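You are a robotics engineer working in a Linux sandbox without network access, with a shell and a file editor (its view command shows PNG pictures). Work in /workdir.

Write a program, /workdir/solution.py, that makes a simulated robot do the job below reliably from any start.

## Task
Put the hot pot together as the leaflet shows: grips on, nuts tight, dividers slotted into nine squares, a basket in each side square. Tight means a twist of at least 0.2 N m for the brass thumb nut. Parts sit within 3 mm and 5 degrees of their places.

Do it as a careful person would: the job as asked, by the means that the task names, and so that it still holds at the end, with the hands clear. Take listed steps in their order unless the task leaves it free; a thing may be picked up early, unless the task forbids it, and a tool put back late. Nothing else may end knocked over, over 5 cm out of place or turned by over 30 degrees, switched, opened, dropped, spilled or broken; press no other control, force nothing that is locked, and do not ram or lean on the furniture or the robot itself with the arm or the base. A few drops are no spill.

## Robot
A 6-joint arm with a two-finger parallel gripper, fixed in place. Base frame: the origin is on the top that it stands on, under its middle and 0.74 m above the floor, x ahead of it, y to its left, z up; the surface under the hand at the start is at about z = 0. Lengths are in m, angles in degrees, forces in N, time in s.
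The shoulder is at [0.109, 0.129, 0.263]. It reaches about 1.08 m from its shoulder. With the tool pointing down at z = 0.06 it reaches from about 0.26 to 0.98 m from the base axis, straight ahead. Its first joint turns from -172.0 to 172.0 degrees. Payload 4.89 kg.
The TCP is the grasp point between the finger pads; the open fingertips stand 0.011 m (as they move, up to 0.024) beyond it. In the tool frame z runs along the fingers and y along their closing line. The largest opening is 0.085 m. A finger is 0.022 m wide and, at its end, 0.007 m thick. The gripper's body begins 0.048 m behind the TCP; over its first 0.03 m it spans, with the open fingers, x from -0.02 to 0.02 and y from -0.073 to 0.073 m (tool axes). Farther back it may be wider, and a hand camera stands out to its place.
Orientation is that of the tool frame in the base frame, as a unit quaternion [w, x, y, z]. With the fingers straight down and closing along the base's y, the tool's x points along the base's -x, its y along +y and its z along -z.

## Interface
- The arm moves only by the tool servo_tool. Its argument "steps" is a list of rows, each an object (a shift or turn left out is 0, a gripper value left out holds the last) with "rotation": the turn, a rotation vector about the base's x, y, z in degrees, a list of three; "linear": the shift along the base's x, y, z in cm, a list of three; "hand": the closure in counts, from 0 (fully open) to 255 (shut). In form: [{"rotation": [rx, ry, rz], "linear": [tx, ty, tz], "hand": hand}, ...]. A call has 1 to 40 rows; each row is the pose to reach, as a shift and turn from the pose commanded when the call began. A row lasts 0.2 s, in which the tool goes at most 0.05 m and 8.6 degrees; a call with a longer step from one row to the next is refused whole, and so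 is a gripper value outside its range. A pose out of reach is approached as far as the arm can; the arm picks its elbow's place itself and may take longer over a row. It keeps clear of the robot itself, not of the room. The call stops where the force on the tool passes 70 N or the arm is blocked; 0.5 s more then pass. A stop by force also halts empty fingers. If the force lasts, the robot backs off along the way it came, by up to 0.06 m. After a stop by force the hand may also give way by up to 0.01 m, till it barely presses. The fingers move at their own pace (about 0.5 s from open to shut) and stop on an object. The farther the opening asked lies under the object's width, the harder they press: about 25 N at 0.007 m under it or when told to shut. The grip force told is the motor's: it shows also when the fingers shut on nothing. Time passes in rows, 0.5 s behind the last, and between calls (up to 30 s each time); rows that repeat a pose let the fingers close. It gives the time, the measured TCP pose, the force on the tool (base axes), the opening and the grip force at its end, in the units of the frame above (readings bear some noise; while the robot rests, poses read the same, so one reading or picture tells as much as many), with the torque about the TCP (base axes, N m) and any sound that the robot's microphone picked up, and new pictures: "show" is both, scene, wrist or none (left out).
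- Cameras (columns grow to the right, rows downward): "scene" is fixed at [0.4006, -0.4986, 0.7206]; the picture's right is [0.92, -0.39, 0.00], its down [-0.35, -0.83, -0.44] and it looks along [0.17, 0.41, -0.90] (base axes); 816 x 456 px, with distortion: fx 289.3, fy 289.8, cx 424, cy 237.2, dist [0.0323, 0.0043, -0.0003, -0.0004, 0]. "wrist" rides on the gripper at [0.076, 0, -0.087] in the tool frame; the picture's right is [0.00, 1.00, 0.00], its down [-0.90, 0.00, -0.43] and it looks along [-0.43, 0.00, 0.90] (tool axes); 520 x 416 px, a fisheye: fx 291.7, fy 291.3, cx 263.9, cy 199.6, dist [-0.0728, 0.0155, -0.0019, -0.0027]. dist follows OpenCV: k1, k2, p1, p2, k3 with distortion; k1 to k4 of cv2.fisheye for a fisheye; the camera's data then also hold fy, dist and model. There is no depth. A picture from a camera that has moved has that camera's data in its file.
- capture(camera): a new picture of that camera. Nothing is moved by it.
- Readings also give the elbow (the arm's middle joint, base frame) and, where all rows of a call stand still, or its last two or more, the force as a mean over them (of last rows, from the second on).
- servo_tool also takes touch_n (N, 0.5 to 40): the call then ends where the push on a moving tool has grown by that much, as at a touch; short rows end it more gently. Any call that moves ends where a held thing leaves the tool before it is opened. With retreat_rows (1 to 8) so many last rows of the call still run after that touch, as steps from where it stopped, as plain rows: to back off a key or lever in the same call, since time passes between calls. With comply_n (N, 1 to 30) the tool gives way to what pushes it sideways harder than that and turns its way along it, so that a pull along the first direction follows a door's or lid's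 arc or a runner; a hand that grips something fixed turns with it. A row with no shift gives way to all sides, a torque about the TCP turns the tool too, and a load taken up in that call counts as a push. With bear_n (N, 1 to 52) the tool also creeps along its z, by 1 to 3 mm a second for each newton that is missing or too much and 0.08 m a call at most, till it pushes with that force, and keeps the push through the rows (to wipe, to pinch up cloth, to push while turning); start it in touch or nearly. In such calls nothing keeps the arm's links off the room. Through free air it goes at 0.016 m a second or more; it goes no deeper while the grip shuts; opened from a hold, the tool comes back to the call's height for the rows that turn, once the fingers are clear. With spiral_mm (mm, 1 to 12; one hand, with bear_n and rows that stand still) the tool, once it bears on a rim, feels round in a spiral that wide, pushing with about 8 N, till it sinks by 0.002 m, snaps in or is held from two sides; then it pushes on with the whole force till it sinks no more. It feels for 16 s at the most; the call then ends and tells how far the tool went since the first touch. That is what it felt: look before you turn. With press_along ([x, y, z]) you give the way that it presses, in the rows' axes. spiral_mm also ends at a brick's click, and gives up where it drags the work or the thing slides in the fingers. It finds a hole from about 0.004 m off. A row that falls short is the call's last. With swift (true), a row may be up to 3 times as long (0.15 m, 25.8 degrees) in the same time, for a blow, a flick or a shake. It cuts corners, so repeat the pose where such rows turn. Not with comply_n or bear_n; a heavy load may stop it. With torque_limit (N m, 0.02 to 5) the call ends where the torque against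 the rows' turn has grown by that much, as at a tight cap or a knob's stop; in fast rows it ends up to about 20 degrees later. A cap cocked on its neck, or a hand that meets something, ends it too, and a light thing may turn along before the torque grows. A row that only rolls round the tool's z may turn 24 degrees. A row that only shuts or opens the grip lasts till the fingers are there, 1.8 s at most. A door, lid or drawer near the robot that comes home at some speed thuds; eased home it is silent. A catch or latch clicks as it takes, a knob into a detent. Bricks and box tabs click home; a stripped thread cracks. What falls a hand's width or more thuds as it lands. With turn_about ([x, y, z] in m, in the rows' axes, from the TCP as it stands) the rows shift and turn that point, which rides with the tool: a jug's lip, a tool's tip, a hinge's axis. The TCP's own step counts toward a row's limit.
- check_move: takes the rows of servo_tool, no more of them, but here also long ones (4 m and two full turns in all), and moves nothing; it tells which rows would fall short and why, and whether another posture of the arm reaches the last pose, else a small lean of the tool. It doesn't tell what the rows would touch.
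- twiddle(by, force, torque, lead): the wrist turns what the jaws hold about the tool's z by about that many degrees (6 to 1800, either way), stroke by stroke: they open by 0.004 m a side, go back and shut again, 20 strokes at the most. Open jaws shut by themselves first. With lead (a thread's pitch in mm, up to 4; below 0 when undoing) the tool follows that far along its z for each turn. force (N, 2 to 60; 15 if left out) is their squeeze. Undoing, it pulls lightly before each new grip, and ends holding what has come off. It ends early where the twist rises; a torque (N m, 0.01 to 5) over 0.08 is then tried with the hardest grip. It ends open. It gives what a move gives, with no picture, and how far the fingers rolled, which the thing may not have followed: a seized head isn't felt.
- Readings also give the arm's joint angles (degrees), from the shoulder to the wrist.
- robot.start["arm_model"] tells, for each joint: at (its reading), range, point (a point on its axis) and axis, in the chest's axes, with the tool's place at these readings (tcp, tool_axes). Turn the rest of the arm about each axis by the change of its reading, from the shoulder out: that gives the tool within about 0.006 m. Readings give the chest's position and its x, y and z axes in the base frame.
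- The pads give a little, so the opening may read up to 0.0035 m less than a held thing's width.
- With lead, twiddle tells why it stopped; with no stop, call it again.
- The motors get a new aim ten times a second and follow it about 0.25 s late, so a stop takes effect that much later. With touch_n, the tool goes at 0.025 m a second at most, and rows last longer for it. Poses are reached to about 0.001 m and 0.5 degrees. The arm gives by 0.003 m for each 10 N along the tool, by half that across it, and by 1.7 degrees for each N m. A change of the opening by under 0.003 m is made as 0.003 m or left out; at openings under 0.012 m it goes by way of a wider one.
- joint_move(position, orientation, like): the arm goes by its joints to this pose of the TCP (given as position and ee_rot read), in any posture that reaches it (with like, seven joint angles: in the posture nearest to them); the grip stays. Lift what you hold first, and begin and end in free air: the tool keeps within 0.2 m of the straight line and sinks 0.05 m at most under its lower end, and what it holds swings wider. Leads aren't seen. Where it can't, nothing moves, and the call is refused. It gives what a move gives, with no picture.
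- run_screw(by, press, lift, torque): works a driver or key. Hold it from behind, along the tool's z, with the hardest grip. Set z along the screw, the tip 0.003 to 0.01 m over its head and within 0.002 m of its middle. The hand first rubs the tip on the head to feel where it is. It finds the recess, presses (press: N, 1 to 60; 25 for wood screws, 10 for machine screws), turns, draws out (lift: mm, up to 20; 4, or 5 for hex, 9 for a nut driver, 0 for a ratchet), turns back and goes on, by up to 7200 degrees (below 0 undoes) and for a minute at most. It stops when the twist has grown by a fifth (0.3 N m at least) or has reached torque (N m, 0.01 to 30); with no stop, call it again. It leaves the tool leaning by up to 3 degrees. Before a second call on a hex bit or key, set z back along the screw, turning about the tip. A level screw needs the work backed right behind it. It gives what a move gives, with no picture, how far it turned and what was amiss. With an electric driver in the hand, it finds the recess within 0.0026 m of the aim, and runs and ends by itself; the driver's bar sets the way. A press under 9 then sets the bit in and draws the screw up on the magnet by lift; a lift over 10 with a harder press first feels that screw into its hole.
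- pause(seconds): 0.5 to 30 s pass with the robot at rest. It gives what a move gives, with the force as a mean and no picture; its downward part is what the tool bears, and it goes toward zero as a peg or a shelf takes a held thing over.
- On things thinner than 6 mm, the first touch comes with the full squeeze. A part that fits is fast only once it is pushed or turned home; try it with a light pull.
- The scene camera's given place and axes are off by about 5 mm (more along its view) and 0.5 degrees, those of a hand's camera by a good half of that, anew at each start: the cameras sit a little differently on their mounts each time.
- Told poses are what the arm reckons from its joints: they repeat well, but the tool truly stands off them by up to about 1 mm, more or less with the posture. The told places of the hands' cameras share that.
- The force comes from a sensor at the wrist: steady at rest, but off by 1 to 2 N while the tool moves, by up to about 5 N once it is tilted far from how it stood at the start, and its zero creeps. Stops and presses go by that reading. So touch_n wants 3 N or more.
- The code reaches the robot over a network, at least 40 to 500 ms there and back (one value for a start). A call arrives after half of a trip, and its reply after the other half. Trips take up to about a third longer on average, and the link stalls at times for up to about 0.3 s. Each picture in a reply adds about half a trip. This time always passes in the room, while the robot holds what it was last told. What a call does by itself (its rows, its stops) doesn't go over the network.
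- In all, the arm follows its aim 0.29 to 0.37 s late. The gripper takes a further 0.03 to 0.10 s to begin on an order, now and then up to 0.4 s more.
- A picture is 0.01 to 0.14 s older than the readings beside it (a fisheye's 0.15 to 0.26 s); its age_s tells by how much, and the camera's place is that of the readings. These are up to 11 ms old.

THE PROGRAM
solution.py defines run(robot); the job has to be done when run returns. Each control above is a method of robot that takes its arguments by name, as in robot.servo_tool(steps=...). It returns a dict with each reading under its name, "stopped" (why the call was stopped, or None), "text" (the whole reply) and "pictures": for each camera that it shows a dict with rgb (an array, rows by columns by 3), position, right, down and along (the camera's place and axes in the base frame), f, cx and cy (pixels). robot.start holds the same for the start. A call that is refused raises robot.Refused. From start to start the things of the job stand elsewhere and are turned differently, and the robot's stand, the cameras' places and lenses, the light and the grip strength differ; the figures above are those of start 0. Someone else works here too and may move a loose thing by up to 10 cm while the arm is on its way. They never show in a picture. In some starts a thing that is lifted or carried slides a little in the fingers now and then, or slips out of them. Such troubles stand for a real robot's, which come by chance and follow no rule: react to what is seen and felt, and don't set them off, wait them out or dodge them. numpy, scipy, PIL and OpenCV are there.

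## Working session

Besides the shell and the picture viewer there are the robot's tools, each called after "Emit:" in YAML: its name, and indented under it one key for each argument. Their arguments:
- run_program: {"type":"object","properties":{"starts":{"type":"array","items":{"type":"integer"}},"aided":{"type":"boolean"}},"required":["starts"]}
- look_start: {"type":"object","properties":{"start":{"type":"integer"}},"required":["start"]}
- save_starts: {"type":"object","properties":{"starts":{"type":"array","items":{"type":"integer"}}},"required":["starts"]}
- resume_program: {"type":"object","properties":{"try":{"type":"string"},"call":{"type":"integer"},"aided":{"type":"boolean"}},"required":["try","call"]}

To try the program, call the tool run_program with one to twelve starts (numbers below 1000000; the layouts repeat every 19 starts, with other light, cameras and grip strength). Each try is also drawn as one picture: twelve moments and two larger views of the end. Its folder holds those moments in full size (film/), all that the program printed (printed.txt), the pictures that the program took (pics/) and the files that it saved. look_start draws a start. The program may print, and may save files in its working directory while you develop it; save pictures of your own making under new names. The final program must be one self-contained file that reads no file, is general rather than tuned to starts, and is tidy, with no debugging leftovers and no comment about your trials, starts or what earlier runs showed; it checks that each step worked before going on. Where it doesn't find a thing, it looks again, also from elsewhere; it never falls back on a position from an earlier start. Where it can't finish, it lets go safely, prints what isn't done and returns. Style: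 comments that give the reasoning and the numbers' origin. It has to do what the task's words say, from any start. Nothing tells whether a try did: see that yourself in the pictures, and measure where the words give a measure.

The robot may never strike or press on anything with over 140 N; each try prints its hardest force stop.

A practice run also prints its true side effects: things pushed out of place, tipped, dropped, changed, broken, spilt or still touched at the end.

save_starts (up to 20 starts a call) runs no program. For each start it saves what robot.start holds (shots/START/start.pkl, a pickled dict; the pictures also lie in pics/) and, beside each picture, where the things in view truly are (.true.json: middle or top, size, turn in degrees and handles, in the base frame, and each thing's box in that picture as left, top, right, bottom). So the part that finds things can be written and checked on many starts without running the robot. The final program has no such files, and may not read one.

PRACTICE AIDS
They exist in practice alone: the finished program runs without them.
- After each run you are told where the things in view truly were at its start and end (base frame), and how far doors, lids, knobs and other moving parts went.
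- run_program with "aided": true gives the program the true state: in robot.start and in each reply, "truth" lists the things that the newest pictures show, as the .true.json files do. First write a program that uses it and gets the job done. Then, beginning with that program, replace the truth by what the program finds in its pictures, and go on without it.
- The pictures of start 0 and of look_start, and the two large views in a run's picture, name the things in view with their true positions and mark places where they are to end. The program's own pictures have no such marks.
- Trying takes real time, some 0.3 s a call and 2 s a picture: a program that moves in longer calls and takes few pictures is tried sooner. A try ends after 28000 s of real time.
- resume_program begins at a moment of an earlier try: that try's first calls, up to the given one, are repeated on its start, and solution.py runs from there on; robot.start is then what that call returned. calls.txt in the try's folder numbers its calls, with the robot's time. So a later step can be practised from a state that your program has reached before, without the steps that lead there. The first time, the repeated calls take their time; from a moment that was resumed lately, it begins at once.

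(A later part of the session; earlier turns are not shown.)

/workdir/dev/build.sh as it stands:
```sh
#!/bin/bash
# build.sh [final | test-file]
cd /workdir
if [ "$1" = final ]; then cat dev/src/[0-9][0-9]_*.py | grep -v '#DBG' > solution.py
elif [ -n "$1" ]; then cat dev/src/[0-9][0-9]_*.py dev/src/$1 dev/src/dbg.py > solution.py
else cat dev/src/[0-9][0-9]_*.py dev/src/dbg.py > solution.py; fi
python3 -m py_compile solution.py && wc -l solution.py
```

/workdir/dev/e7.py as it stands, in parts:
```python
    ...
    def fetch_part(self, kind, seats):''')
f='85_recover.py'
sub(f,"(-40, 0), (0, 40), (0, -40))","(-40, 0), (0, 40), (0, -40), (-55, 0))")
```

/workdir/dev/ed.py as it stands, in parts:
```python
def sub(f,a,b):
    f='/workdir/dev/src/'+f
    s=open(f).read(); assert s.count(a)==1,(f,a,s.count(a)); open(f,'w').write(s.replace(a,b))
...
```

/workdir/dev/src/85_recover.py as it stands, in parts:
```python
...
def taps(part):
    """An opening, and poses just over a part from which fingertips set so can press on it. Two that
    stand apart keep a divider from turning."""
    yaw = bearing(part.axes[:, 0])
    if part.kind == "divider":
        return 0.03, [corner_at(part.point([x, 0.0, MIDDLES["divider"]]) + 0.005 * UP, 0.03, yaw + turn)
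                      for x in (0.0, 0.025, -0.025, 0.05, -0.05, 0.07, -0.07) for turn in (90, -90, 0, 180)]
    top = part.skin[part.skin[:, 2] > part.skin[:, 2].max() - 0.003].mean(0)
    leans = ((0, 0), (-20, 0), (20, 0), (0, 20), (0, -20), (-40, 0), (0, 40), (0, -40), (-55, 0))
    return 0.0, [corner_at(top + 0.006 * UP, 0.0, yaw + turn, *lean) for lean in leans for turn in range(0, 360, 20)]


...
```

```bash
cd /workdir/dev; python3 - <<'E'
from ed import *
sub('85_recover.py',"(-40, 0), (0, 40), (0, -40), (-55, 0))","(-40, 0), (0, 40), (0, -40))")
E
./build.sh; cat src/10_camera.py src/40_find.py src/50_measure.py
```

```text
2640 solution.py
# ---------------------------------------------------------------------------------- pictures

TABLE_RGB = np.array([128.0, 150.0, 128.0])    # balancing the table to this makes the steel grey
WIDEST = 1.3                                   # radians off the axis, beyond any picture's corner


class View:
    """One picture with its camera model, its colours balanced on the green table."""

    def __init__(self, picture, opening=0.085, mount=np.zeros(6)):
        self.told_place = np.array(picture["position"], float)
        axes = np.array([picture["right"], picture["down"], picture["along"]], float).T
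        self.told_axes = Rotation.from_matrix(axes).as_matrix()
        self.focal = np.array([picture["f"], picture.get("fy", picture["f"])])
        self.middle = np.array([picture["cx"], picture["cy"]])
        self.lens = np.array(picture.get("dist", np.zeros(4)), float)
        self.fisheye = picture.get("model") == "fisheye"
        self.set_mount(mount)

        rgb = picture["rgb"].astype(np.float32)
        self.burnt = rgb.max(-1) > 250
        glare = ramp(rgb.min(-1, keepdims=True), 190.0, 225.0)
        r, g, b = np.moveaxis(rgb, -1, 0)
        table = (g - (r + b) / 2 > 0.09 * g) & (g > 1.03 * r) & (g > 50)
        if table.sum() > 500:
            rgb *= (TABLE_RGB / np.median(rgb[table], axis=0)).astype(np.float32)
        self.rgb = rgb + glare * (rgb.mean(-1, keepdims=True) - rgb)       # glare is white in any light
        self.free = self.unhidden(opening) if self.fisheye else np.ones_like(table)

    def set_mount(self, mount):
        """`mount`: the camera's shift and turn (radians) off its told place, in its own axes."""
        self.place = self.told_place + self.told_axes @ mount[:3]
        self.axes = self.told_axes @ Rotation.from_rotvec(mount[3:]).as_matrix()

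    def unhidden(self, opening):
        """Pixels inside the fisheye's circle that the fingers leave free (their outline as it
        shows in the hand camera's pictures, a few pixels wider)."""
        row, col = np.indices(self.rgb.shape[:2])
        side = np.abs(col - self.middle[0])
        beside = side - (44 + 1300 * opening)
        between = (side < 1060 * opening - 8) & (row < 358)
        outside = (beside > 0) & (row < 282 + 0.4 * beside)
        ahead = row < 226 + 210 * opening
        return (np.hypot(side, row - self.middle[1]) < 286) & (ahead | between | outside)

    def without(self, bodies):
        """A copy that is blind where these convex bodies (each a set of points) show."""
        hidden = np.zeros(self.free.shape, np.uint8)
        for body in bodies:
            cv2.fillConvexPoly(hidden, cv2.convexHull(self.project(body).round().astype(np.int32)), 1)
        view = copy.copy(self)
        view.free = self.free & (cv2.dilate(hidden, np.ones((7, 7), np.uint8)) == 0)
        return view

    def radius_at(self, angle):
        t = angle if self.fisheye else np.tan(angle)
        terms = self.lens if self.fisheye else self.lens[:2]
        return t * np.polyval([*terms[::-1], 1.0], t * t)

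    def project(self, points):
        q = (points - self.place) @ self.axes
        across = np.hypot(q[..., 0], q[..., 1]) + 1e-12
        radius = self.radius_at(np.minimum(np.arctan2(across, q[..., 2]), WIDEST))
        return q[..., :2] * (radius / across)[..., None] * self.focal + self.middle

    def rays(self, pixels):
        flat = (pixels - self.middle) / self.focal + 1e-12
        angles = np.linspace(0.0, WIDEST, 200)
        angle = np.interp(np.linalg.norm(flat, axis=-1, keepdims=True), self.radius_at(angles), angles)
        return np.concatenate([unit(flat) * np.sin(angle), np.cos(angle)], -1) @ self.axes.T

    def read(self, image, points):
        """Values of `image` where a grid of points shows; NaN where the camera sees nothing."""
        return self.at(image, self.project(points))

    def at(self, image, pixels):
        image = np.where(self.free, image, np.nan).astype(np.float32)
        return cv2.remap(image, pixels.astype(np.float32), None, cv2.INTER_LINEAR,
                         borderValue=math.nan)

    def looks(self):
        """How much each pixel looks like each material, from 0 to 1. The limits lie between the
        materials' hues, which hold in shade. As (warm, yellow): table (-0.14, 0.14), steel (0, 0),
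        grip (0.31, 0.23), rack (0.18, 0.27), brass (0.18, 0.58), a basket's knob (0.63, 0.18)."""
        r, g, b = np.moveaxis(cv2.GaussianBlur(self.rgb, (3, 3), 0.6) + 4.0, -1, 0)
        warm, yellow = (r - g) / np.maximum(r, g), (g - b) / np.maximum(g, b)
        grey = ramp(warm, -0.09, -0.04) * ramp(warm, 0.16, 0.10) * ramp(np.abs(yellow), 0.17, 0.11)
        return {"table": ramp(warm, -0.04, -0.09) * ramp(yellow, 0.02, 0.07),
                "steel": grey * ramp(g, 35.0, 50.0),
                "paper": grey * ramp(g, 90.0, 130.0),
                "wood": ramp(warm, 0.14, 0.22) * ramp(np.abs(warm - yellow - 0.08), 0.19, 0.12),
                "rack": ramp(warm, 0.03, 0.09) * ramp(np.abs(warm - yellow + 0.09), 0.19, 0.12) * ramp(yellow, 0.12, 0.18),
                "brass": ramp(yellow - warm, 0.20, 0.30) * ramp(warm, -0.06, 0.0),
                "red": ramp(warm - yellow, 0.20, 0.32) * ramp(warm, 0.25, 0.35)}


def ramp(value, zero_at, one_at):
    return np.clip((value - zero_at) / (one_at - zero_at), 0.0, 1.0)


# ---------------------------------------------------------------------------------- finding

class Plan:
    """A square of the table seen from above, put together from several pictures. What lies at
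    the plan's height is sharp in it; other things are smeared, differently by each picture."""

    def __init__(self, views, centre, half, height, cell):
        ticks = np.arange(-half, half + cell / 2, cell)
        x, y = np.meshgrid(ticks + centre[0], ticks + centre[1])
        self.points = np.stack([x, y, np.full_like(x, height)], -1)
        self.cell = cell
        self.sights = []
        for view in views:
            sight = view.place - self.points
            steepness = sight[..., 2] / np.linalg.norm(sight, axis=-1)
            self.sights.append((view, view.project(self.points), steepness ** 6))

    def share(self, material):
        """The material's share in each cell, steep pictures counting most; 0 where none shows."""
        total, weights = 0.0, 1e-9
        for view, pixels, weight in self.sights:
            value = view.at(view.looks[material], pixels)
            total = total + np.nan_to_num(value) * weight
            weights = weights + np.isfinite(value) * weight
        return (total / weights).astype(np.float32)

    def mean_over(self, image, shape, reach, yaw):
        """The mean of `image` over a shape (a test of x, y) laid on every cell, turned by `yaw`."""
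        count = math.ceil(reach / self.cell)
        x, y = np.meshgrid(*[np.arange(-3 * count - 1, 3 * count + 2) * self.cell / 3] * 2)
        c, s = math.cos(math.radians(yaw)), math.sin(math.radians(yaw))
        fine = shape(x * c + y * s, y * c - x * s).astype(np.float32)
        kernel = cv2.resize(fine, (2 * count + 1,) * 2, interpolation=cv2.INTER_AREA)
        return cv2.filter2D(image, -1, kernel / kernel.sum(), borderType=cv2.BORDER_CONSTANT)

    def peaks(self, score_at, yaws, least, apart, allowed=True):
        """The best places and turns by `score_at(yaw)`, as (score, [x, y, 0], yaw), best first."""
        scores = np.array([score_at(yaw) for yaw in yaws])
        best = scores.max(0) * allowed
        found = []
        while best.max() > least:
            at = np.unravel_index(best.argmax(), best.shape)
            found.append((float(best[at]), self.points[at] * [1, 1, 0], yaws[scores[:, at[0], at[1]].argmax()]))
            best[np.linalg.norm(self.points - self.points[at], axis=-1) < apart] = 0.0
        return found


def rectangle(half_x, half_y, middle_x=0.0):
    return lambda x, y: (np.abs(x - middle_x) < half_x) & (np.abs(y) < half_y)


def ring(inner, outer):
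    return lambda x, y: (np.hypot(x, y) >= inner) & (np.hypot(x, y) < outer)


def frame(half_x, half_y, gap, width):
    outer = rectangle(half_x + gap + width, half_y + gap + width)
    return lambda x, y: outer(x, y) & ~rectangle(half_x + gap, half_y + gap)(x, y)


def spot_pots(views, centre, half):
    """Steel discs of the pot's size with the table round them and a lug on either side."""
    plan = Plan(views, centre, half, 0.064, 0.005)
    steel, table = plan.share("steel"), plan.share("table")
    disc = plan.mean_over(steel, ring(0.0, 0.106), 0.11, 0.0) * plan.mean_over(table, ring(0.121, 0.14), 0.14, 0.0)

    def score(yaw):
        lugs = plan.mean_over(steel, lambda x, y: rectangle(0.02, 0.033, 0.14)(np.abs(x), y), 0.165, yaw)
        return disc * (1.0 + lugs) / 2

    return plan.peaks(score, np.arange(0.0, 180.0, 4.0), 0.2, 0.15)


def spot_leaflets(views, pot):
    """The leaflet's lower edge, 0.42 long: paper behind it, table before it and past its ends
    (which tells it from the table's own edge). The yaw points from that edge to the back."""
    plan = Plan(views, pot, 0.6, 0.0, 0.005)
    paper, table = plan.share("paper"), plan.share("table")

    def past_ends(x, y):
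        return rectangle(0.015, 0.245, 0.015)(x, y) & (np.abs(y) > 0.215)

    def score(yaw):
        return (plan.mean_over(paper, rectangle(0.015, 0.21, 0.015), 0.215, yaw)
                * plan.mean_over(table, rectangle(0.015, 0.21, -0.015), 0.215, yaw)
                * (0.3 + 0.7 * plan.mean_over(table, past_ends, 0.25, yaw))
                * ((plan.points - pot) @ heading(yaw) > 0.12))

    near = np.linalg.norm(plan.points - pot, axis=-1) < 0.35
    return plan.peaks(score, np.arange(0.0, 360.0, 3.0), 0.35, 0.3, near)


def spot_wall(views, leaflet):
    """The wall stands along the table's edge behind the leaflet, which may be some degrees askew to
    it. That edge shows to both sides of the leaflet; where it doesn't, the leaflet's back stands in."""
    plan = Plan(views, leaflet.place, 0.65, 0.0, 0.005)
    table, points = plan.share("table").ravel(), plan.points.reshape(-1, 3) - leaflet.place
    found = [(0.2, LEAFLET_DEPTH, leaflet.yaw)]
    for yaw in leaflet.yaw + np.arange(-12.0, 12.1, 0.5):
        back, side, _ = (points @ level_axes(yaw)).T
        beside = np.abs(np.abs(side) - 0.45) < 0.15
        sums, depths = np.histogram(back[beside], 60, (0.05, 0.35), weights=table[beside])
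        steps = np.correlate(sums / np.histogram(back[beside], depths)[0], [0.5, 0.5, -0.5, -0.5])
        found.append((steps.max(), depths[steps.argmax() + 2], yaw))
    _, depth, yaw = max(found)
    note('wall', *max(found))  #DBG
    return upright("wall", leaflet.place + depth * heading(yaw), yaw)


# What each loose thing shows from above: material, height, its shape, a band round it that is
# free of that material, and the reach of both.
PATCHES = {"grip": ("wood", 0.012, rectangle(0.038, 0.012), frame(0.040, 0.014, 0.006, 0.008), 0.062),
           "nut": ("brass", 0.011, ring(0.003, 0.012), ring(0.020, 0.028), 0.028),
           "basket": ("red", 0.098, ring(0.0, 0.007), ring(0.020, 0.028), 0.028),
           "rack": ("rack", 0.020, ring(0.0, 0.060), ring(0.130, 0.160), 0.160)}


def spot_parts(views, kind, centre, half, blocks):
    """Things of a kind that lie clear of these obstacles. The table has to show round them,
    which rules out the leaflet's drawings and the furniture."""
    material, height, shape, band, reach = PATCHES[kind]
    plan = Plan(views, centre, half + reach, height, 0.006 if kind == "rack" else 0.002)
    stuff = plan.share(material)
    allowed = plan.mean_over(plan.share("table"), band, reach, 0.0) > 0.25
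    allowed &= np.linalg.norm((plan.points - centre)[..., :2], axis=-1) < half
    if blocks:
        allowed[allowed] = distance(plan.points[allowed] * [1, 1, 0], blocks) > 0.006

    def score(yaw):
        return plan.mean_over(stuff, shape, reach, yaw) - plan.mean_over(stuff, band, reach, yaw)

    yaws = np.arange(0.0, 180.0, 6.0) if kind == "grip" else [0.0]
    return plan.peaks(score, yaws, 0.4, 0.75 * reach, allowed)


def spot_dividers(views, rack):
    """The dividers' faces mirror the table and the rack, but their top edges show as grey lines."""
    plan = Plan(views, rack, 0.2, RACK_TOP, 0.001)
    steel = plan.share("steel")

    def score(yaw):
        return (plan.mean_over(steel, rectangle(0.101, 0.0013), 0.11, yaw)
                - plan.mean_over(steel, frame(0.101, 0.0013, 0.003, 0.005), 0.11, yaw))

    near = np.linalg.norm((plan.points - rack)[..., :2], axis=-1) < 0.11
    rough = plan.peaks(score, np.arange(0.0, 180.0, 2.0), 0.12, 1.0, near)
    if not rough:
        return []
    found = []
    for peak in plan.peaks(score, rough[0][2] + np.arange(-3.0, 3.1, 0.5), 0.3, 0.02, near):
        # A line also fits fairly well when shifted along itself; keep the best on each line.
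        if all(abs((peak[1] - other[1]) @ heading(other[2] + 90.0)) > 0.015 for other in found):
            found.append(peak)
    return found


# ---------------------------------------------------------------------------------- measuring

def circle(radius, count, middle_x=0.0):
    """Points on a level circle, and the outward direction at each."""
    out = heading(np.arange(count) * 360.0 / count)
    return out * radius + [middle_x, 0.0, 0.0], out


def sides(start, end, outward, count):
    """Points on a level line and on its mirror image through the origin."""
    points, out = np.linspace([*start, 0.0], [*end, 0.0], count), np.tile([*outward, 0.0], (count, 1))
    return np.vstack([points, -points]), np.vstack([out, -out])


def silhouette(eye, curve, low, high, rounding=0.0):
    """The outline of an upright prism with rounded edges: its lower edge where a side faces the
    eye, else its upper one. Rows of (point, direction along the edge, direction outward)."""
    points, out = curve
    facing = ((eye - points) * out).sum(1) > 0
    core = points - rounding * out + np.where(facing, low + rounding, high - rounding)[:, None] * UP
    along = np.cross(UP, out)
    normal = unit(np.cross(along, core - eye))
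    normal *= np.sign((normal * out).sum(1))[:, None]
    return np.stack([core + rounding * normal, along, normal], 1)


def hole(eye, radius, middle_x, top):
    points, out = circle(radius, 16, middle_x)
    return silhouette(eye, (points, -out), top, top)


def pot_outline(eye, grips):
    """The rim where the table shows behind it, and what is bare of the lugs. The first grip
    goes on the lug at +x."""
    points, out = circle(RIM_RADIUS, 180)
    clear = (out @ eye < RIM_RADIUS - 0.016) & (np.abs(points[:, 1]) > LUG_HALF_WIDTH)
    curves = [sides((0.121, y), (0.157, y), (0, np.sign(y)), 28) for y in (LUG_HALF_WIDTH, -LUG_HALF_WIDTH)]
    curves.append(sides((LUG_END, -0.029), (LUG_END, 0.029), (1, 0), 24))
    lugs = np.vstack([silhouette(eye, curve, LUG_TOP - 0.003, LUG_TOP) for curve in curves])
    x = lugs[:, 0, 0]
    bare = (np.abs(x) < STUD_X - GRIP_HALF[1] - 0.002) | (grips == 0) | ((grips == 1) & (x < 0))
    return np.vstack([silhouette(eye, (points[clear], out[clear]), 0.0, RIM_TOP, 0.0064), lugs[bare]])


def grip_outline(eye):
    x, y = GRIP_HALF
    curves = [sides((0.004 - x, y), (x - 0.004, y), (0, 1), 24), sides((x, 0.003 - y), (x, y - 0.003), (1, 0), 16)]
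    return np.vstack([silhouette(eye, curve, 0.0, GRIP_HEIGHT) for curve in curves]
                     + [hole(eye, 0.0032 if k else 0.0036, k * HOLE_PITCH, GRIP_HEIGHT) for k in (-1, 0, 1)])


def nut_outline(eye):
    return np.vstack([silhouette(eye, circle(NUT_RADIUS, 64), NUT_COLLAR, NUT_HEIGHT, 0.001),
                      hole(eye, 0.003, 0.0, NUT_HEIGHT)])


def knob_outline(eye):
    return silhouette(eye, circle(KNOB_RADIUS, 36), KNOB_FOOT, KNOB_TOP, 0.006)


def basket_outline(eye):
    rim = silhouette(eye, circle(BASKET_RADIUS, 96), BASKET_RIM - 0.0024, BASKET_RIM, 0.0012)
    return np.vstack([knob_outline(eye), rim])


# For each kind: its outline, a mix of red, green and blue that is higher on it than beside it,
# and the least step in that mix that counts as its edge (about a third of the step in good light).
NOT_GREEN = (0.5, -1.0, 0.5)
POT_KINDS = ("pot", "pot with one grip", "pot with two grips")
OUTLINES = {**{kind: (functools.partial(pot_outline, grips=grips), NOT_GREEN, 9.0)
               for grips, kind in enumerate(POT_KINDS)},
            "grip": (grip_outline, (1.0, -1.0, 0.0), 8.0),
            "nut": (nut_outline, (1.0, 0.0, -1.0), 14.0),
            "basket": (basket_outline, (1.0, -1.0, 0.0), 10.0),
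            "knob": (knob_outline, (1.0, -1.0, 0.0), 15.0)}


def trace(view, thing, reach):
    """Looks for the thing's outline within `reach` pixels of where it should show. Returns the
    outline's points that were found, the pixels and normals there, and how many were in sight."""
    outline, mix, least = OUTLINES[thing.kind]
    points, along, out = np.moveaxis(outline((view.place - thing.place) @ thing.axes), 1, 0)
    pixels = view.project(thing.point(points))
    tangent = unit(view.project(thing.point(points + 1e-4 * along)) - pixels)
    normal = tangent[:, ::-1] * [1, -1]
    normal *= np.sign(((view.project(thing.point(points + 1e-4 * out)) - pixels) * normal).sum(1))[:, None]

    offsets = np.arange(-reach - 4.0, reach + 4.1, 0.5)
    across = pixels[:, None] + normal[:, None] * offsets[:, None]
    image = view.rgb @ np.float32(mix)
    if thing.kind in POT_KINDS:
        image[view.burnt] = np.nan                     # glare on the steel spreads past its edge
    profile = np.mean([view.at(image, across + side * tangent[:, None]) for side in (-1, 0, 1)], axis=0)
    in_sight = np.isfinite(profile[:, np.abs(offsets) < 4.1]).all(1)

    # The edge is the strongest step down; its place follows from the area under that step.
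    windows = np.lib.stride_tricks.sliding_window_view(profile, 17, axis=1)
    drop = np.nan_to_num(windows[..., 2:8].mean(-1) - windows[..., 9:15].mean(-1), nan=-1.0)
    best = drop.argmax(1)
    window = windows[np.arange(len(best)), best]
    inside, outside = window[:, 1:4].mean(1), window[:, 13:16].mean(1)
    step = np.maximum(inside - outside, 1e-6)
    shift = 0.5 * (((window[:, 4:13] - outside[:, None]) / step[:, None]).sum(1) - 4.5)
    found = (step > least) & (np.abs(shift) < 1.0)
    edges = pixels + normal * (offsets[best + 8] + shift)[:, None]
    return points[found], edges[found], normal[found], in_sight.sum()


def spread(x, y, z, about_x, about_y, about_z):
    """How far a thing may be from where it is thought to be, along and about its own axes."""
    return np.array([x, y, z, *np.radians([about_x, about_y, about_z])])


ON_TABLE = spread(0.02, 0.02, 0.0001, 0.005, 0.005, 10.0)
UNTURNED = spread(0.02, 0.02, 0.0001, 0.005, 0.005, 0.3)
MOUNT = spread(0.003, 0.003, 0.003, 0.3, 0.3, 0.3)     # as the robot's description gives it


def softened(miss):
    """A miss as it counts in a least-squares fit in which the large ones hardly matter."""
    return np.sign(miss) * np.sqrt(np.log1p(miss ** 2))


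def fit(views, thing, leeway, reaches=(8, 4, 2), calibrate=False):
    """Moves a thing, and with `calibrate` also the camera's mount, till its outline lies on the
    edges in the pictures. Returns the thing, the share of the outline that then lies within a
    pixel of an edge, and the mount."""
    scale = np.concatenate([leeway, MOUNT]) if calibrate else leeway
    state = np.zeros(len(scale))
    for reach in reaches:
        traces = [trace(view, thing.moved(state * scale), reach) for view in views]

        def misses(state):
            moved = thing.moved(state * scale)
            for view in views if calibrate else ():
                view.set_mount(state[6:] * MOUNT)
            return np.concatenate([((view.project(moved.point(points)) - edges) * normals).sum(1)
                                   for view, (points, edges, normals, _) in zip(views, traces)])

        def costs(state):
            # Edges are good to about half a pixel; those much farther off are someone else's.
            soft = max(0.5, reach / 5)
            return np.concatenate([softened(misses(state) / soft), state])

        state = least_squares(costs, state, max_nfev=25).x
    share = (np.abs(misses(state)) < 1.0).sum() / max(20, sum(t[3] for t in traces))
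    return thing.moved(state * scale), share, (state * scale)[6:]


def top_edge(view, divider, along):
    """Colours across a divider's top edge, 5 mm to either side, at these places along it. The
    band lies at the foot of the 3 mm chamfers, where the divider has its full length."""
    x, y = np.meshgrid(along, np.arange(-0.005, 0.0051, 0.0005))
    points = divider.point(np.stack([x, y, np.full_like(x, DIVIDER_HEIGHT - 0.003)], -1))
    return np.stack([view.read(view.rgb[..., channel], points) for channel in range(3)], -1)


def divider_shift(view, divider, ends=(1, -1)):
    """How far along itself a divider stands from where it is thought to be, by the given ends of
    its top edge, and how plainly (0 to 1) they show. The edge differs from both its sides."""
    shifts = np.arange(-0.034, 0.0341, 0.00025)
    step = np.repeat([1.0, -1.0], 16) / 16             # 4 mm of edge, then 4 mm without
    scores = []
    for end in ends:
        band = top_edge(view, divider, end * DIVIDER_HALF + shifts)
        band = np.stack([band.mean(-1), 3.0 * band @ NOT_GREEN], -1)
        contrast = np.minimum(*[np.linalg.norm(band[7:14] - side, axis=-1) for side in (band[:7], band[14:])])
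        shows = ramp(contrast.max(0), 12.0, 36.0)
        scores.append(np.nan_to_num(np.correlate(shows, end * step, "valid")))
    score = (np.mean(scores, 0) + np.min(scores, 0)) / 2
    best = score.argmax()
    return shifts[best + 15] + 0.000125, score[best]


def slots_up(view, divider, ends=(1, -1)):
    """Whether the top edge is broken at the slots towards these ends. An open slot shows the wooden
    rack, and has under half of the steel's blue; a mere reflection seldom takes a quarter."""
    def dip(end):
        along = end * SLOT_X + np.arange(-0.012, 0.0121, 0.0005)
        blue = np.convolve(np.nan_to_num(top_edge(view, divider, along)[6:15, :, 2]).max(0), np.ones(3) / 3, "valid")
        return 1.0 - blue[13:-13].min() / max(1.0, min(blue[:8].mean(), blue[-8:].mean()))

    note('dip', [dip(end) for end in ends])  #DBG
    return np.mean([dip(end) for end in ends]) > 0.3
```

Emit:
run_program:
  starts: [79,80,81,82,83,84,85,86,87,88,89,90]

```text
start 79: the program ran to its end; ended at 1449 s after 429 calls; force stops 0; side effects: none; picture: runs/056_start79/film.png
truly, at the start (base frame, m): hot pot middle [0.303, -0.49, 0.042], turned -93.0 degrees; divider middle [0.279, -0.131, 0.039], turned -3.0 degrees; divider middle [0.277, -0.171, 0.039], turned -3.0 degrees; divider middle [0.275, -0.211, 0.039], turned -3.0 degrees; divider middle [0.273, -0.251, 0.039], turned -3.0 degrees; dipping basket middle [0.47, -0.878, 0.055], turned -160.0 degrees; dipping basket middle [0.059, -0.72, 0.055], turned 114.0 degrees; dipping basket middle [0.402, -0.712, 0.055], turned 48.0 degrees; dipping basket middle [0.224, -0.769, 0.055], turned 94.0 degrees; wooden grip middle [0.119, -0.596, 0.007], turned 59.0 degrees; wooden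 grip middle [0.338, -0.981, 0.007], turned -143.0 degrees; brass thumb nut middle [0.178, -0.88, 0.007], turned 33.0 degrees; brass thumb nut middle [0.358, -0.872, 0.007], turned 176.0 degrees; divider rack middle [0.276, -0.191, 0.014], turned -93.0 degrees; leaflet middle [0.583, -0.55, 0.133], turned -83.0 degrees
truly, at the end (base frame, m): hot pot middle [0.301, -0.489, 0.042], turned -94.0 degrees; divider middle [0.265, -0.486, 0.033], turned -94.0 degrees; divider middle [0.337, -0.491, 0.033], turned -94.0 degrees; divider middle [0.298, -0.525, 0.033], turned -4.0 degrees; divider middle [0.304, -0.452, 0.033], turned -4.0 degrees; dipping basket middle [0.375, -0.494, 0.059], turned -150.0 degrees; dipping basket middle [0.306, -0.416, 0.059], turned 140.0 degrees; dipping basket middle [0.297, -0.563, 0.059], turned 44.0 degrees; dipping basket middle [0.229, -0.484, 0.059], turned 106.0 degrees; wooden grip middle [0.312, -0.343, 0.065], turned 86.0 degrees; wooden grip middle [0.292, -0.634, 0.065], turned -94.0 degrees; brass thumb nut middle [0.311, -0.344, 0.079], turned 49.0 degrees; brass thumb nut middle [0.291, -0.635, 0.079], turned 163.0 degrees; leaflet middle [0.583, -0.55, 0.133], turned -83.0 degrees; divider rack middle [0.276, -0.191, 0.014], turned -93.0 degrees

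start 80: the program ran to its end; ended at 1294 s after 436 calls; force stops 0; side effects: none; picture: runs/056_start80/film.png
truly, at the start (base frame, m): 
truly, at the end (base frame, m): hot pot middle [0.311, -0.497, 0.042], turned -90.0 degrees; divider middle [0.347, -0.498, 0.033], turned -90.0 degrees; divider middle [0.275, -0.498, 0.033], turned -90.0 degrees; divider middle [0.31, -0.533, 0.033], turned 0.0 degrees; divider middle [0.31, -0.461, 0.033], turned 0.0 degrees; dipping basket middle [0.238, -0.497, 0.059], turned -85.0 degrees; dipping basket middle [0.312, -0.423, 0.059], turned -148.0 degrees; dipping basket middle [0.311, -0.57, 0.059], turned 176.0 degrees; dipping basket middle [0.384, -0.497, 0.059], turned -15.0 degrees; wooden grip middle [0.311, -0.643, 0.065], turned 90.0 degrees; wooden grip middle [0.311, -0.351, 0.065], turned 90.0 degrees; brass thumb nut middle [0.311, -0.643, 0.079], turned 98.0 degrees; brass thumb nut middle [0.311, -0.351, 0.079], turned -84.0 degrees; leaflet middle [0.618, -0.405, 0.133], turned -91.0 degrees; divider rack middle [0.393, -0.174, 0.014], turned -93.0 degrees

start 81: the program ran to its end; ended at 1341 s after 472 calls; force stops 0; side effects: none; picture: runs/056_start81/film.png
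truly, at the start (base frame, m): hot pot middle [0.541, -0.203, 0.042], turned 27.0 degrees; divider middle [0.344, 0.094, 0.039], turned 49.0 degrees; divider middle [0.374, 0.068, 0.039], turned 49.0 degrees; divider middle [0.404, 0.042, 0.039], turned 49.0 degrees; divider middle [0.435, 0.016, 0.039], turned 49.0 degrees; dipping basket middle [0.643, -0.389, 0.055], turned 133.0 degrees; dipping basket middle [0.871, -0.219, 0.055], turned -169.0 degrees; dipping basket middle [0.549, -0.556, 0.055], turned 23.0 degrees; dipping basket middle [0.671, -0.493, 0.055], turned -6.0 degrees; wooden grip middle [0.893, -0.333, 0.007], turned -90.0 degrees; wooden grip middle [0.773, -0.312, 0.007], turned 123.0 degrees; brass thumb nut middle [0.791, -0.522, 0.007], turned -145.0 degrees; brass thumb nut middle [0.692, -0.338, 0.007], turned 13.0 degrees; leaflet middle [0.741, 0.036, 0.133], turned -46.0 degrees; divider rack middle [0.389, 0.055, 0.014], turned -41.0 degrees
truly, at the end (base frame, m): hot pot middle [0.54, -0.201, 0.042], turned 27.0 degrees; divider middle [0.557, -0.232, 0.033], turned 26.0 degrees; divider middle [0.524, -0.168, 0.033], turned 26.0 degrees; divider middle [0.509, -0.216, 0.033], turned -63.0 degrees; divider middle [0.573, -0.184, 0.033], turned 117.0 degrees; dipping basket middle [0.508, -0.135, 0.059], turned 145.0 degrees; dipping basket middle [0.474, -0.233, 0.059], turned -172.0 degrees; dipping basket middle [0.605, -0.167, 0.059], turned 52.0 degrees; dipping basket middle [0.573, -0.266, 0.059], turned 5.0 degrees; wooden grip middle [0.41, -0.266, 0.065], turned -154.0 degrees; wooden grip middle [0.671, -0.135, 0.065], turned -154.0 degrees; brass thumb nut middle [0.671, -0.135, 0.079], turned -141.0 degrees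; brass thumb nut middle [0.409, -0.266, 0.079], turned 3.0 degrees; leaflet middle [0.741, 0.036, 0.133], turned -46.0 degrees; divider rack middle [0.39, 0.054, 0.014], turned -40.0 degrees
Setback: it slipped out of the fingers

start 82: the program ran to its end; ended at 1377 s after 450 calls; force stops 0; side effects: none; picture: runs/056_start82/film.png
truly, at the start (base frame, m): hot pot middle [0.319, -0.536, 0.042], turned -78.0 degrees; divider middle [0.298, -0.18, 0.039], turned 19.0 degrees; divider middle [0.311, -0.218, 0.039], turned 19.0 degrees; divider middle [0.325, -0.256, 0.039], turned 19.0 degrees; divider middle [0.338, -0.294, 0.039], turned 19.0 degrees; dipping basket middle [0.091, -0.549, 0.055], turned -34.0 degrees; dipping basket middle [0.329, -0.817, 0.055], turned -67.0 degrees; dipping basket middle [0.28, -0.935, 0.055], turned -144.0 degrees; dipping basket middle [0.4, -0.945, 0.055], turned 0.0 degrees; wooden grip middle [0.106, -0.729, 0.007], turned 89.0 degrees; wooden grip middle [0.474, -0.826, 0.007], turned 64.0 degrees; brass thumb nut middle [0.207, -0.965, 0.007], turned -5.0 degrees; brass thumb nut middle [0.037, -0.797, 0.007], turned 76.0 degrees; divider rack middle [0.318, -0.237, 0.014], turned -71.0 degrees
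truly, at the end (base frame, m): hot pot middle [0.317, -0.534, 0.042], turned -78.0 degrees; divider middle [0.283, -0.541, 0.033], turned -78.0 degrees; divider middle [0.353, -0.525, 0.033], turned 102.0 degrees; divider middle [0.325, -0.568, 0.033], turned 13.0 degrees; divider middle [0.31, -0.498, 0.033], turned 13.0 degrees; dipping basket middle [0.246, -0.549, 0.059], turned -21.0 degrees; dipping basket middle [0.301, -0.462, 0.059], turned -54.0 degrees; dipping basket middle [0.332, -0.605, 0.059], turned -131.0 degrees; dipping basket middle [0.389, -0.517, 0.059], turned 12.0 degrees; wooden grip middle [0.286, -0.391, 0.065], turned 103.0 degrees; wooden grip middle [0.349, -0.676, 0.065], turned 103.0 degrees; brass thumb nut middle [0.349, -0.676, 0.079], turned 1.0 degrees; brass thumb nut middle [0.286, -0.391, 0.079], turned 98.0 degrees; leaflet middle [0.593, -0.556, 0.133], turned -94.0 degrees; divider rack middle [0.318, -0.236, 0.014], turned -71.0 degrees
Setback: the basket does not sit in its place

start 83: the program ran to its end; ended at 1503 s after 507 calls; force stops 0; side effects: none; picture: runs/056_start83/film.png
truly, at the start (base frame, m): hot pot middle [0.269, 0.568, 0.042], turned 19.0 degrees; divider middle [0.337, 0.203, 0.039], turned -156.0 degrees; divider middle [0.321, 0.239, 0.039], turned -156.0 degrees; divider middle [0.304, 0.276, 0.039], turned -156.0 degrees; divider middle [0.288, 0.312, 0.039], turned -156.0 degrees; dipping basket middle [0.195, 0.868, 0.055], turned -129.0 degrees; dipping basket middle [0.314, 0.803, 0.055], turned 118.0 degrees; dipping basket middle [0.214, 0.774, 0.055], turned 93.0 degrees; dipping basket middle [0.297, 0.95, 0.055], turned 38.0 degrees; wooden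 grip middle [0.032, 0.87, 0.007], turned -113.0 degrees; wooden grip middle [0.056, 0.982, 0.007], turned 168.0 degrees; brass thumb nut middle [-0.057, 0.834, 0.007], turned 29.0 degrees; brass thumb nut middle [0.114, 0.803, 0.007], turned -71.0 degrees; divider rack middle [0.313, 0.257, 0.014], turned 114.0 degrees; leaflet middle [-0.063, 0.545, 0.133], turned 96.0 degrees
truly, at the end (base frame, m): hot pot middle [0.269, 0.566, 0.042], turned 19.0 degrees; divider middle [0.28, 0.532, 0.033], turned -161.0 degrees; divider middle [0.257, 0.6, 0.033], turned -161.0 degrees; divider middle [0.302, 0.578, 0.033], turned -71.0 degrees; divider middle [0.234, 0.555, 0.033], turned -71.0 degrees; dipping basket middle [0.244, 0.634, 0.059], turned -139.0 degrees; dipping basket middle [0.199, 0.542, 0.059], turned 122.0 degrees; dipping basket middle [0.339, 0.59, 0.059], turned 82.0 degrees; dipping basket middle [0.292, 0.497, 0.059], turned 27.0 degrees; wooden grip middle [0.406, 0.614, 0.065], turned -161.0 degrees; wooden grip middle [0.131, 0.518, 0.065], turned 20.0 degrees; brass thumb nut middle [0.131, 0.518, 0.079], turned 9.0 degrees; brass thumb nut middle [0.406, 0.614, 0.079], turned -107.0 degrees; divider rack middle [0.312, 0.258, 0.014], turned 114.0 degrees; leaflet middle [-0.068, 0.543, 0.133], turned 95.0 degrees
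Setback: the jaws shut to 0.0 mm, which is no grip

start 84: the program ran to its end; ended at 1463 s after 432 calls; force stops 0; side effects: none; picture: runs/056_start84/film.png
truly, at the start (base frame, m): hot pot middle [0.515, -0.179, 0.042], turned 40.0 degrees; divider middle [0.358, 0.134, 0.039], turned 52.0 degrees; divider middle [0.389, 0.109, 0.039], turned 52.0 degrees; divider middle [0.421, 0.085, 0.039], turned 52.0 degrees; divider middle [0.452, 0.06, 0.039], turned 52.0 degrees; dipping basket middle [0.715, -0.346, 0.055], turned -134.0 degrees; dipping basket middle [0.803, -0.452, 0.055], turned -124.0 degrees; dipping basket middle [0.575, -0.417, 0.055], turned -144.0 degrees; dipping basket middle [0.915, -0.453, 0.055], turned 145.0 degrees; wooden grip middle [0.747, -0.244, 0.007], turned -55.0 degrees; wooden grip middle [0.864, -0.352, 0.007], turned 44.0 degrees; brass thumb nut middle [0.902, -0.294, 0.007], turned -160.0 degrees; brass thumb nut middle [0.802, -0.167, 0.007], turned -60.0 degrees
truly, at the end (base frame, m): hot pot middle [0.514, -0.176, 0.042], turned 40.0 degrees; divider middle [0.537, -0.203, 0.033], turned 40.0 degrees; divider middle [0.491, -0.148, 0.033], turned 40.0 degrees; divider middle [0.486, -0.198, 0.033], turned -50.0 degrees; divider middle [0.541, -0.153, 0.033], turned 130.0 degrees; dipping basket middle [0.467, -0.121, 0.059], turned -124.0 degrees; dipping basket middle [0.569, -0.129, 0.059], turned -114.0 degrees; dipping basket middle [0.457, -0.223, 0.059], turned -134.0 degrees; dipping basket middle [0.56, -0.233, 0.059], turned 139.0 degrees; wooden grip middle [0.625, -0.081, 0.065], turned 40.0 degrees; wooden grip middle [0.403, -0.27, 0.065], turned 40.0 degrees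; brass thumb nut middle [0.625, -0.082, 0.079], turned 147.0 degrees; brass thumb nut middle [0.402, -0.27, 0.079], turned -86.0 degrees; leaflet middle [0.824, 0.025, 0.133], turned -45.0 degrees; divider rack middle [0.405, 0.097, 0.014], turned -38.0 degrees

start 85: the program ran to its end; ended at 1435 s after 464 calls; force stops 0; side effects: none; picture: runs/056_start85/film.png
truly, at the start (base frame, m): hot pot middle [0.532, -0.15, 0.042], turned -40.0 degrees; divider middle [0.316, 0.155, 0.039], turned 43.0 degrees; divider middle [0.344, 0.126, 0.039], turned 43.0 degrees; divider middle [0.371, 0.097, 0.039], turned 43.0 degrees; divider middle [0.399, 0.068, 0.039], turned 43.0 degrees; dipping basket middle [0.74, -0.397, 0.055], turned -170.0 degrees; dipping basket middle [0.671, -0.476, 0.055], turned -138.0 degrees; dipping basket middle [0.974, -0.349, 0.055], turned 170.0 degrees; dipping basket middle [0.816, -0.457, 0.055], turned 142.0 degrees; wooden grip middle [0.408, -0.305, 0.007], turned -92.0 degrees; wooden grip middle [0.651, -0.333, 0.007], turned 131.0 degrees; brass thumb nut middle [0.752, -0.231, 0.007], turned 129.0 degrees; brass thumb nut middle [0.938, -0.476, 0.007], turned -110.0 degrees; divider rack middle [0.357, 0.112, 0.014], turned -47.0 degrees; leaflet middle [0.744, 0.002, 0.133], turned -46.0 degrees
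truly, at the end (base frame, m): hot pot middle [0.529, -0.15, 0.042], turned -40.0 degrees; divider middle [0.506, -0.177, 0.033], turned -40.0 degrees; divider middle [0.552, -0.122, 0.033], turned -40.0 degrees; divider middle [0.556, -0.172, 0.033], turned 50.0 degrees; divider middle [0.501, -0.127, 0.033], turned 50.0 degrees; dipping basket middle [0.586, -0.197, 0.059], turned -165.0 degrees; dipping basket middle [0.474, -0.103, 0.059], turned -119.0 degrees; dipping basket middle [0.576, -0.093, 0.059], turned 174.0 degrees; dipping basket middle [0.482, -0.206, 0.059], turned 146.0 degrees; wooden grip middle [0.417, -0.057, 0.065], turned -40.0 degrees; wooden grip middle [0.64, -0.244, 0.065], turned 140.0 degrees; brass thumb nut middle [0.417, -0.056, 0.079], turned 67.0 degrees; brass thumb nut middle [0.64, -0.244, 0.079], turned -112.0 degrees; leaflet middle [0.744, 0.002, 0.133], turned -46.0 degrees; divider rack middle [0.357, 0.112, 0.014], turned -47.0 degrees

start 86: the program ran to its end; ended at 1399 s after 434 calls; force stops 0; side effects: none; picture: runs/056_start86/film.png
truly, at the start (base frame, m): hot pot middle [0.564, -0.165, 0.042], turned -117.0 degrees; divider middle [0.327, 0.089, 0.039], turned 83.0 degrees; divider middle [0.366, 0.084, 0.039], turned 83.0 degrees; divider middle [0.406, 0.08, 0.039], turned 83.0 degrees; divider middle [0.446, 0.075, 0.039], turned 83.0 degrees; dipping basket middle [0.598, -0.507, 0.055], turned -2.0 degrees; dipping basket middle [0.762, -0.635, 0.055], turned -25.0 degrees; dipping basket middle [0.921, -0.305, 0.055], turned 56.0 degrees; dipping basket middle [0.73, -0.294, 0.055], turned -21.0 degrees; wooden grip middle [0.82, -0.245, 0.007], turned -172.0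 degrees; wooden grip middle [0.714, -0.44, 0.007], turned 34.0 degrees; brass thumb nut middle [1.004, -0.384, 0.007], turned -78.0 degrees; brass thumb nut middle [0.843, -0.343, 0.007], turned -155.0 degrees
truly, at the end (base frame, m): hot pot middle [0.561, -0.163, 0.042], turned -117.0 degrees; divider middle [0.529, -0.146, 0.033], turned 63.0 degrees; divider middle [0.593, -0.179, 0.033], turned 63.0 degrees; divider middle [0.578, -0.131, 0.033], turned -27.0 degrees; divider middle [0.544, -0.194, 0.033], turned -27.0 degrees; dipping basket middle [0.498, -0.13, 0.059], turned 16.0 degrees; dipping basket middle [0.627, -0.196, 0.059], turned -8.0 degrees; dipping basket middle [0.526, -0.228, 0.059], turned 43.0 degrees; dipping basket middle [0.595, -0.099, 0.059], turned -3.0 degrees; wooden grip middle [0.628, -0.033, 0.065], turned 63.0 degrees; wooden grip middle [0.494, -0.293, 0.065], turned 63.0 degrees; brass thumb nut middle [0.494, -0.293, 0.079], turned -99.0 degrees; brass thumb nut middle [0.628, -0.033, 0.079], turned -143.0 degrees; leaflet middle [0.882, -0.034, 0.133], turned -46.0 degrees

start 87: the program ran to its end; ended at 1526 s after 525 calls; force stops 0; side effects: none; picture: runs/056_start87/film.png
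truly, at the start (base frame, m): hot pot middle [0.561, -0.169, 0.042], turned 59.0 degrees; divider middle [0.328, 0.05, 0.039], turned 53.0 degrees; divider middle [0.36, 0.026, 0.039], turned 53.0 degrees; divider middle [0.392, 0.002, 0.039], turned 53.0 degrees; divider middle [0.424, -0.022, 0.039], turned 53.0 degrees; dipping basket middle [0.718, -0.61, 0.055], turned -124.0 degrees; dipping basket middle [0.793, -0.442, 0.055], turned 141.0 degrees; dipping basket middle [0.81, -0.301, 0.055], turned -34.0 degrees; dipping basket middle [0.588, -0.446, 0.055], turned -49.0 degrees; wooden grip middle [0.981, -0.302, 0.007], turned -32.0 degrees; wooden grip middle [0.871, -0.363, 0.007], turned 175.0 degrees; brass thumb nut middle [0.866, -0.465, 0.007], turned 89.0 degrees; brass thumb nut middle [0.648, -0.347, 0.007], turned 48.0 degrees; divider rack middle [0.376, 0.014, 0.014], turned -37.0 degrees
truly, at the end (base frame, m): hot pot middle [0.559, -0.167, 0.042], turned 59.0 degrees; divider middle [0.528, -0.148, 0.033], turned 58.0 degrees; divider middle [0.589, -0.186, 0.033], turned 59.0 degrees; divider middle [0.54, -0.198, 0.033], turned -31.0 degrees; divider middle [0.577, -0.136, 0.033], turned 149.0 degrees; dipping basket middle [0.621, -0.203, 0.059], turned -111.0 degrees; dipping basket middle [0.496, -0.129, 0.059], turned 154.0 degrees; dipping basket middle [0.598, -0.104, 0.059], turned -19.0 degrees; dipping basket middle [0.521, -0.23, 0.059], turned -35.0 degrees; wooden grip middle [0.483, -0.292, 0.065], turned 59.0 degrees; wooden grip middle [0.635, -0.042, 0.065], turned -121.0 degrees; brass thumb nut middle [0.483, -0.292, 0.079], turned 63.0 degrees; brass thumb nut middle [0.635, -0.043, 0.079], turned 69.0 degrees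; leaflet middle [0.82, -0.005, 0.133], turned -46.0 degrees; divider rack middle [0.377, 0.014, 0.014], turned -36.0 degrees
Setback: a basket has left its place
Setback: a basket has left its place

start 88: the program ran to its end; ended at 1351 s after 437 calls; force stops 0; side effects: none; picture: runs/056_start88/film.png
truly, at the start (base frame, m): 
truly, at the end (base frame, m): hot pot middle [0.296, -0.408, 0.042], turned 15.0 degrees; divider middle [0.287, -0.374, 0.033], turned 16.0 degrees; divider middle [0.306, -0.443, 0.033], turned 16.0 degrees; divider middle [0.263, -0.418, 0.033], turned -75.0 degrees; divider middle [0.331, -0.398, 0.033], turned 105.0 degrees; dipping basket middle [0.224, -0.428, 0.059], turned 22.0 degrees; dipping basket middle [0.367, -0.389, 0.059], turned -165.0 degrees; dipping basket middle [0.315, -0.479, 0.059], turned 44.0 degrees; dipping basket middle [0.278, -0.338, 0.059], turned 34.0 degrees; wooden grip middle [0.156, -0.447, 0.065], turned -165.0 degrees; wooden grip middle [0.437, -0.37, 0.065], turned -164.0 degrees; brass thumb nut middle [0.156, -0.447, 0.079], turned -102.0 degrees; brass thumb nut middle [0.437, -0.37, 0.079], turned 127.0 degrees; leaflet middle [0.611, -0.457, 0.133], turned -92.0 degrees; divider rack middle [0.362, -0.146, 0.014], turned -87.0 degrees

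start 89: the program ran to its end; ended at 2237 s after 714 calls; force stops 0; side effects: none; picture: runs/056_start89/film.png
truly, at the start (base frame, m): hot pot middle [0.309, -0.487, 0.042], turned -174.0 degrees; divider middle [0.261, -0.105, 0.039], turned 24.0 degrees; divider middle [0.277, -0.142, 0.039], turned 24.0 degrees; divider middle [0.294, -0.178, 0.039], turned 24.0 degrees; divider middle [0.31, -0.215, 0.039], turned 24.0 degrees; dipping basket middle [0.288, -0.782, 0.055], turned 91.0 degrees; dipping basket middle [0.149, -0.704, 0.055], turned -44.0 degrees; dipping basket middle [0.297, -0.683, 0.055], turned 116.0 degrees; dipping basket middle [0.388, -0.908, 0.055], turned -175.0 degrees; wooden grip middle [0.196, -0.841, 0.007], turned 37.0 degrees; wooden grip middle [0.492, -0.836, 0.007], turned -4.0 degrees; brass thumb nut middle [0.485, -0.715, 0.007], turned 93.0 degrees; brass thumb nut middle [0.39, -0.678, 0.007], turned 154.0 degrees; divider rack middle [0.285, -0.16, 0.014], turned -66.0 degrees; leaflet middle [0.612, -0.395, 0.133], turned -87.0 degrees
truly, at the end (base frame, m): hot pot middle [0.309, -0.484, 0.042], turned -174.0 degrees; divider middle [0.305, -0.448, 0.033], turned 6.0 degrees; divider middle [0.312, -0.52, 0.033], turned 5.0 degrees; divider middle [0.344, -0.481, 0.033], turned -84.0 degrees; divider middle [0.273, -0.487, 0.033], turned 96.0 degrees; dipping basket middle [0.236, -0.49, 0.059], turned 97.0 degrees; dipping basket middle [0.382, -0.476, 0.059], turned -75.0 degrees; dipping basket middle [0.301, -0.412, 0.059], turned 122.0 degrees; dipping basket middle [0.316, -0.556, 0.059], turned -169.0 degrees; wooden grip middle [0.454, -0.469, 0.065], turned 6.0 degrees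; wooden grip middle [0.163, -0.498, 0.065], turned -174.0 degrees; brass thumb nut middle [0.164, -0.498, 0.079], turned 0.0 degrees; brass thumb nut middle [0.454, -0.469, 0.079], turned 164.0 degrees; leaflet middle [0.612, -0.395, 0.133], turned -87.0 degrees
Setback: it slipped out of the fingers
Setback: it slipped out of the fingers
Setback: the basket does not sit in its place

start 90: the program ran to its end; ended at 1480 s after 452 calls; force stops 0; side effects: none; picture: runs/056_start90/film.png
truly, at the start (base frame, m): hot pot middle [0.606, 0.189, 0.042], turned -136.0 degrees; divider middle [0.805, 0.515, 0.039], turned -21.0 degrees; divider middle [0.791, 0.477, 0.039], turned -21.0 degrees; divider middle [0.777, 0.44, 0.039], turned -21.0 degrees; divider middle [0.762, 0.402, 0.039], turned -21.0 degrees; dipping basket middle [0.467, 0.33, 0.055], turned -132.0 degrees; dipping basket middle [0.551, -0.178, 0.055], turned 119.0 degrees; dipping basket middle [0.558, -0.074, 0.055], turned 42.0 degrees; dipping basket middle [0.311, -0.12, 0.055], turned 56.0 degrees; wooden grip middle [0.267, -0.236, 0.007], turned -122.0 degrees; wooden grip middle [0.406, 0.012, 0.007], turned -141.0 degrees; brass thumb nut middle [0.258, 0.155, 0.007], turned 161.0 degrees; brass thumb nut middle [0.488, 0.023, 0.007], turned 99.0 degrees
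truly, at the end (base frame, m): hot pot middle [0.604, 0.19, 0.042], turned -136.0 degrees; divider middle [0.579, 0.215, 0.033], turned -136.0 degrees; divider middle [0.629, 0.164, 0.033], turned -136.0 degrees; divider middle [0.578, 0.164, 0.033], turned -45.0 degrees; divider middle [0.63, 0.215, 0.033], turned -46.0 degrees; dipping basket middle [0.553, 0.138, 0.059], turned -148.0 degrees; dipping basket middle [0.655, 0.137, 0.059], turned 133.0 degrees; dipping basket middle [0.553, 0.242, 0.059], turned 71.0 degrees; dipping basket middle [0.658, 0.241, 0.059], turned 70.0 degrees; wooden grip middle [0.499, 0.088, 0.065], turned 44.0 degrees; wooden grip middle [0.709, 0.292, 0.065], turned -136.0 degrees; brass thumb nut middle [0.709, 0.291, 0.079], turned 155.0 degrees; brass thumb nut middle [0.5, 0.088, 0.079], turned 109.0 degrees; leaflet middle [0.812, 0.052, 0.133], turned -136.0 degrees; divider rack middle [0.784, 0.459, 0.014], turned -111.0 degrees
```

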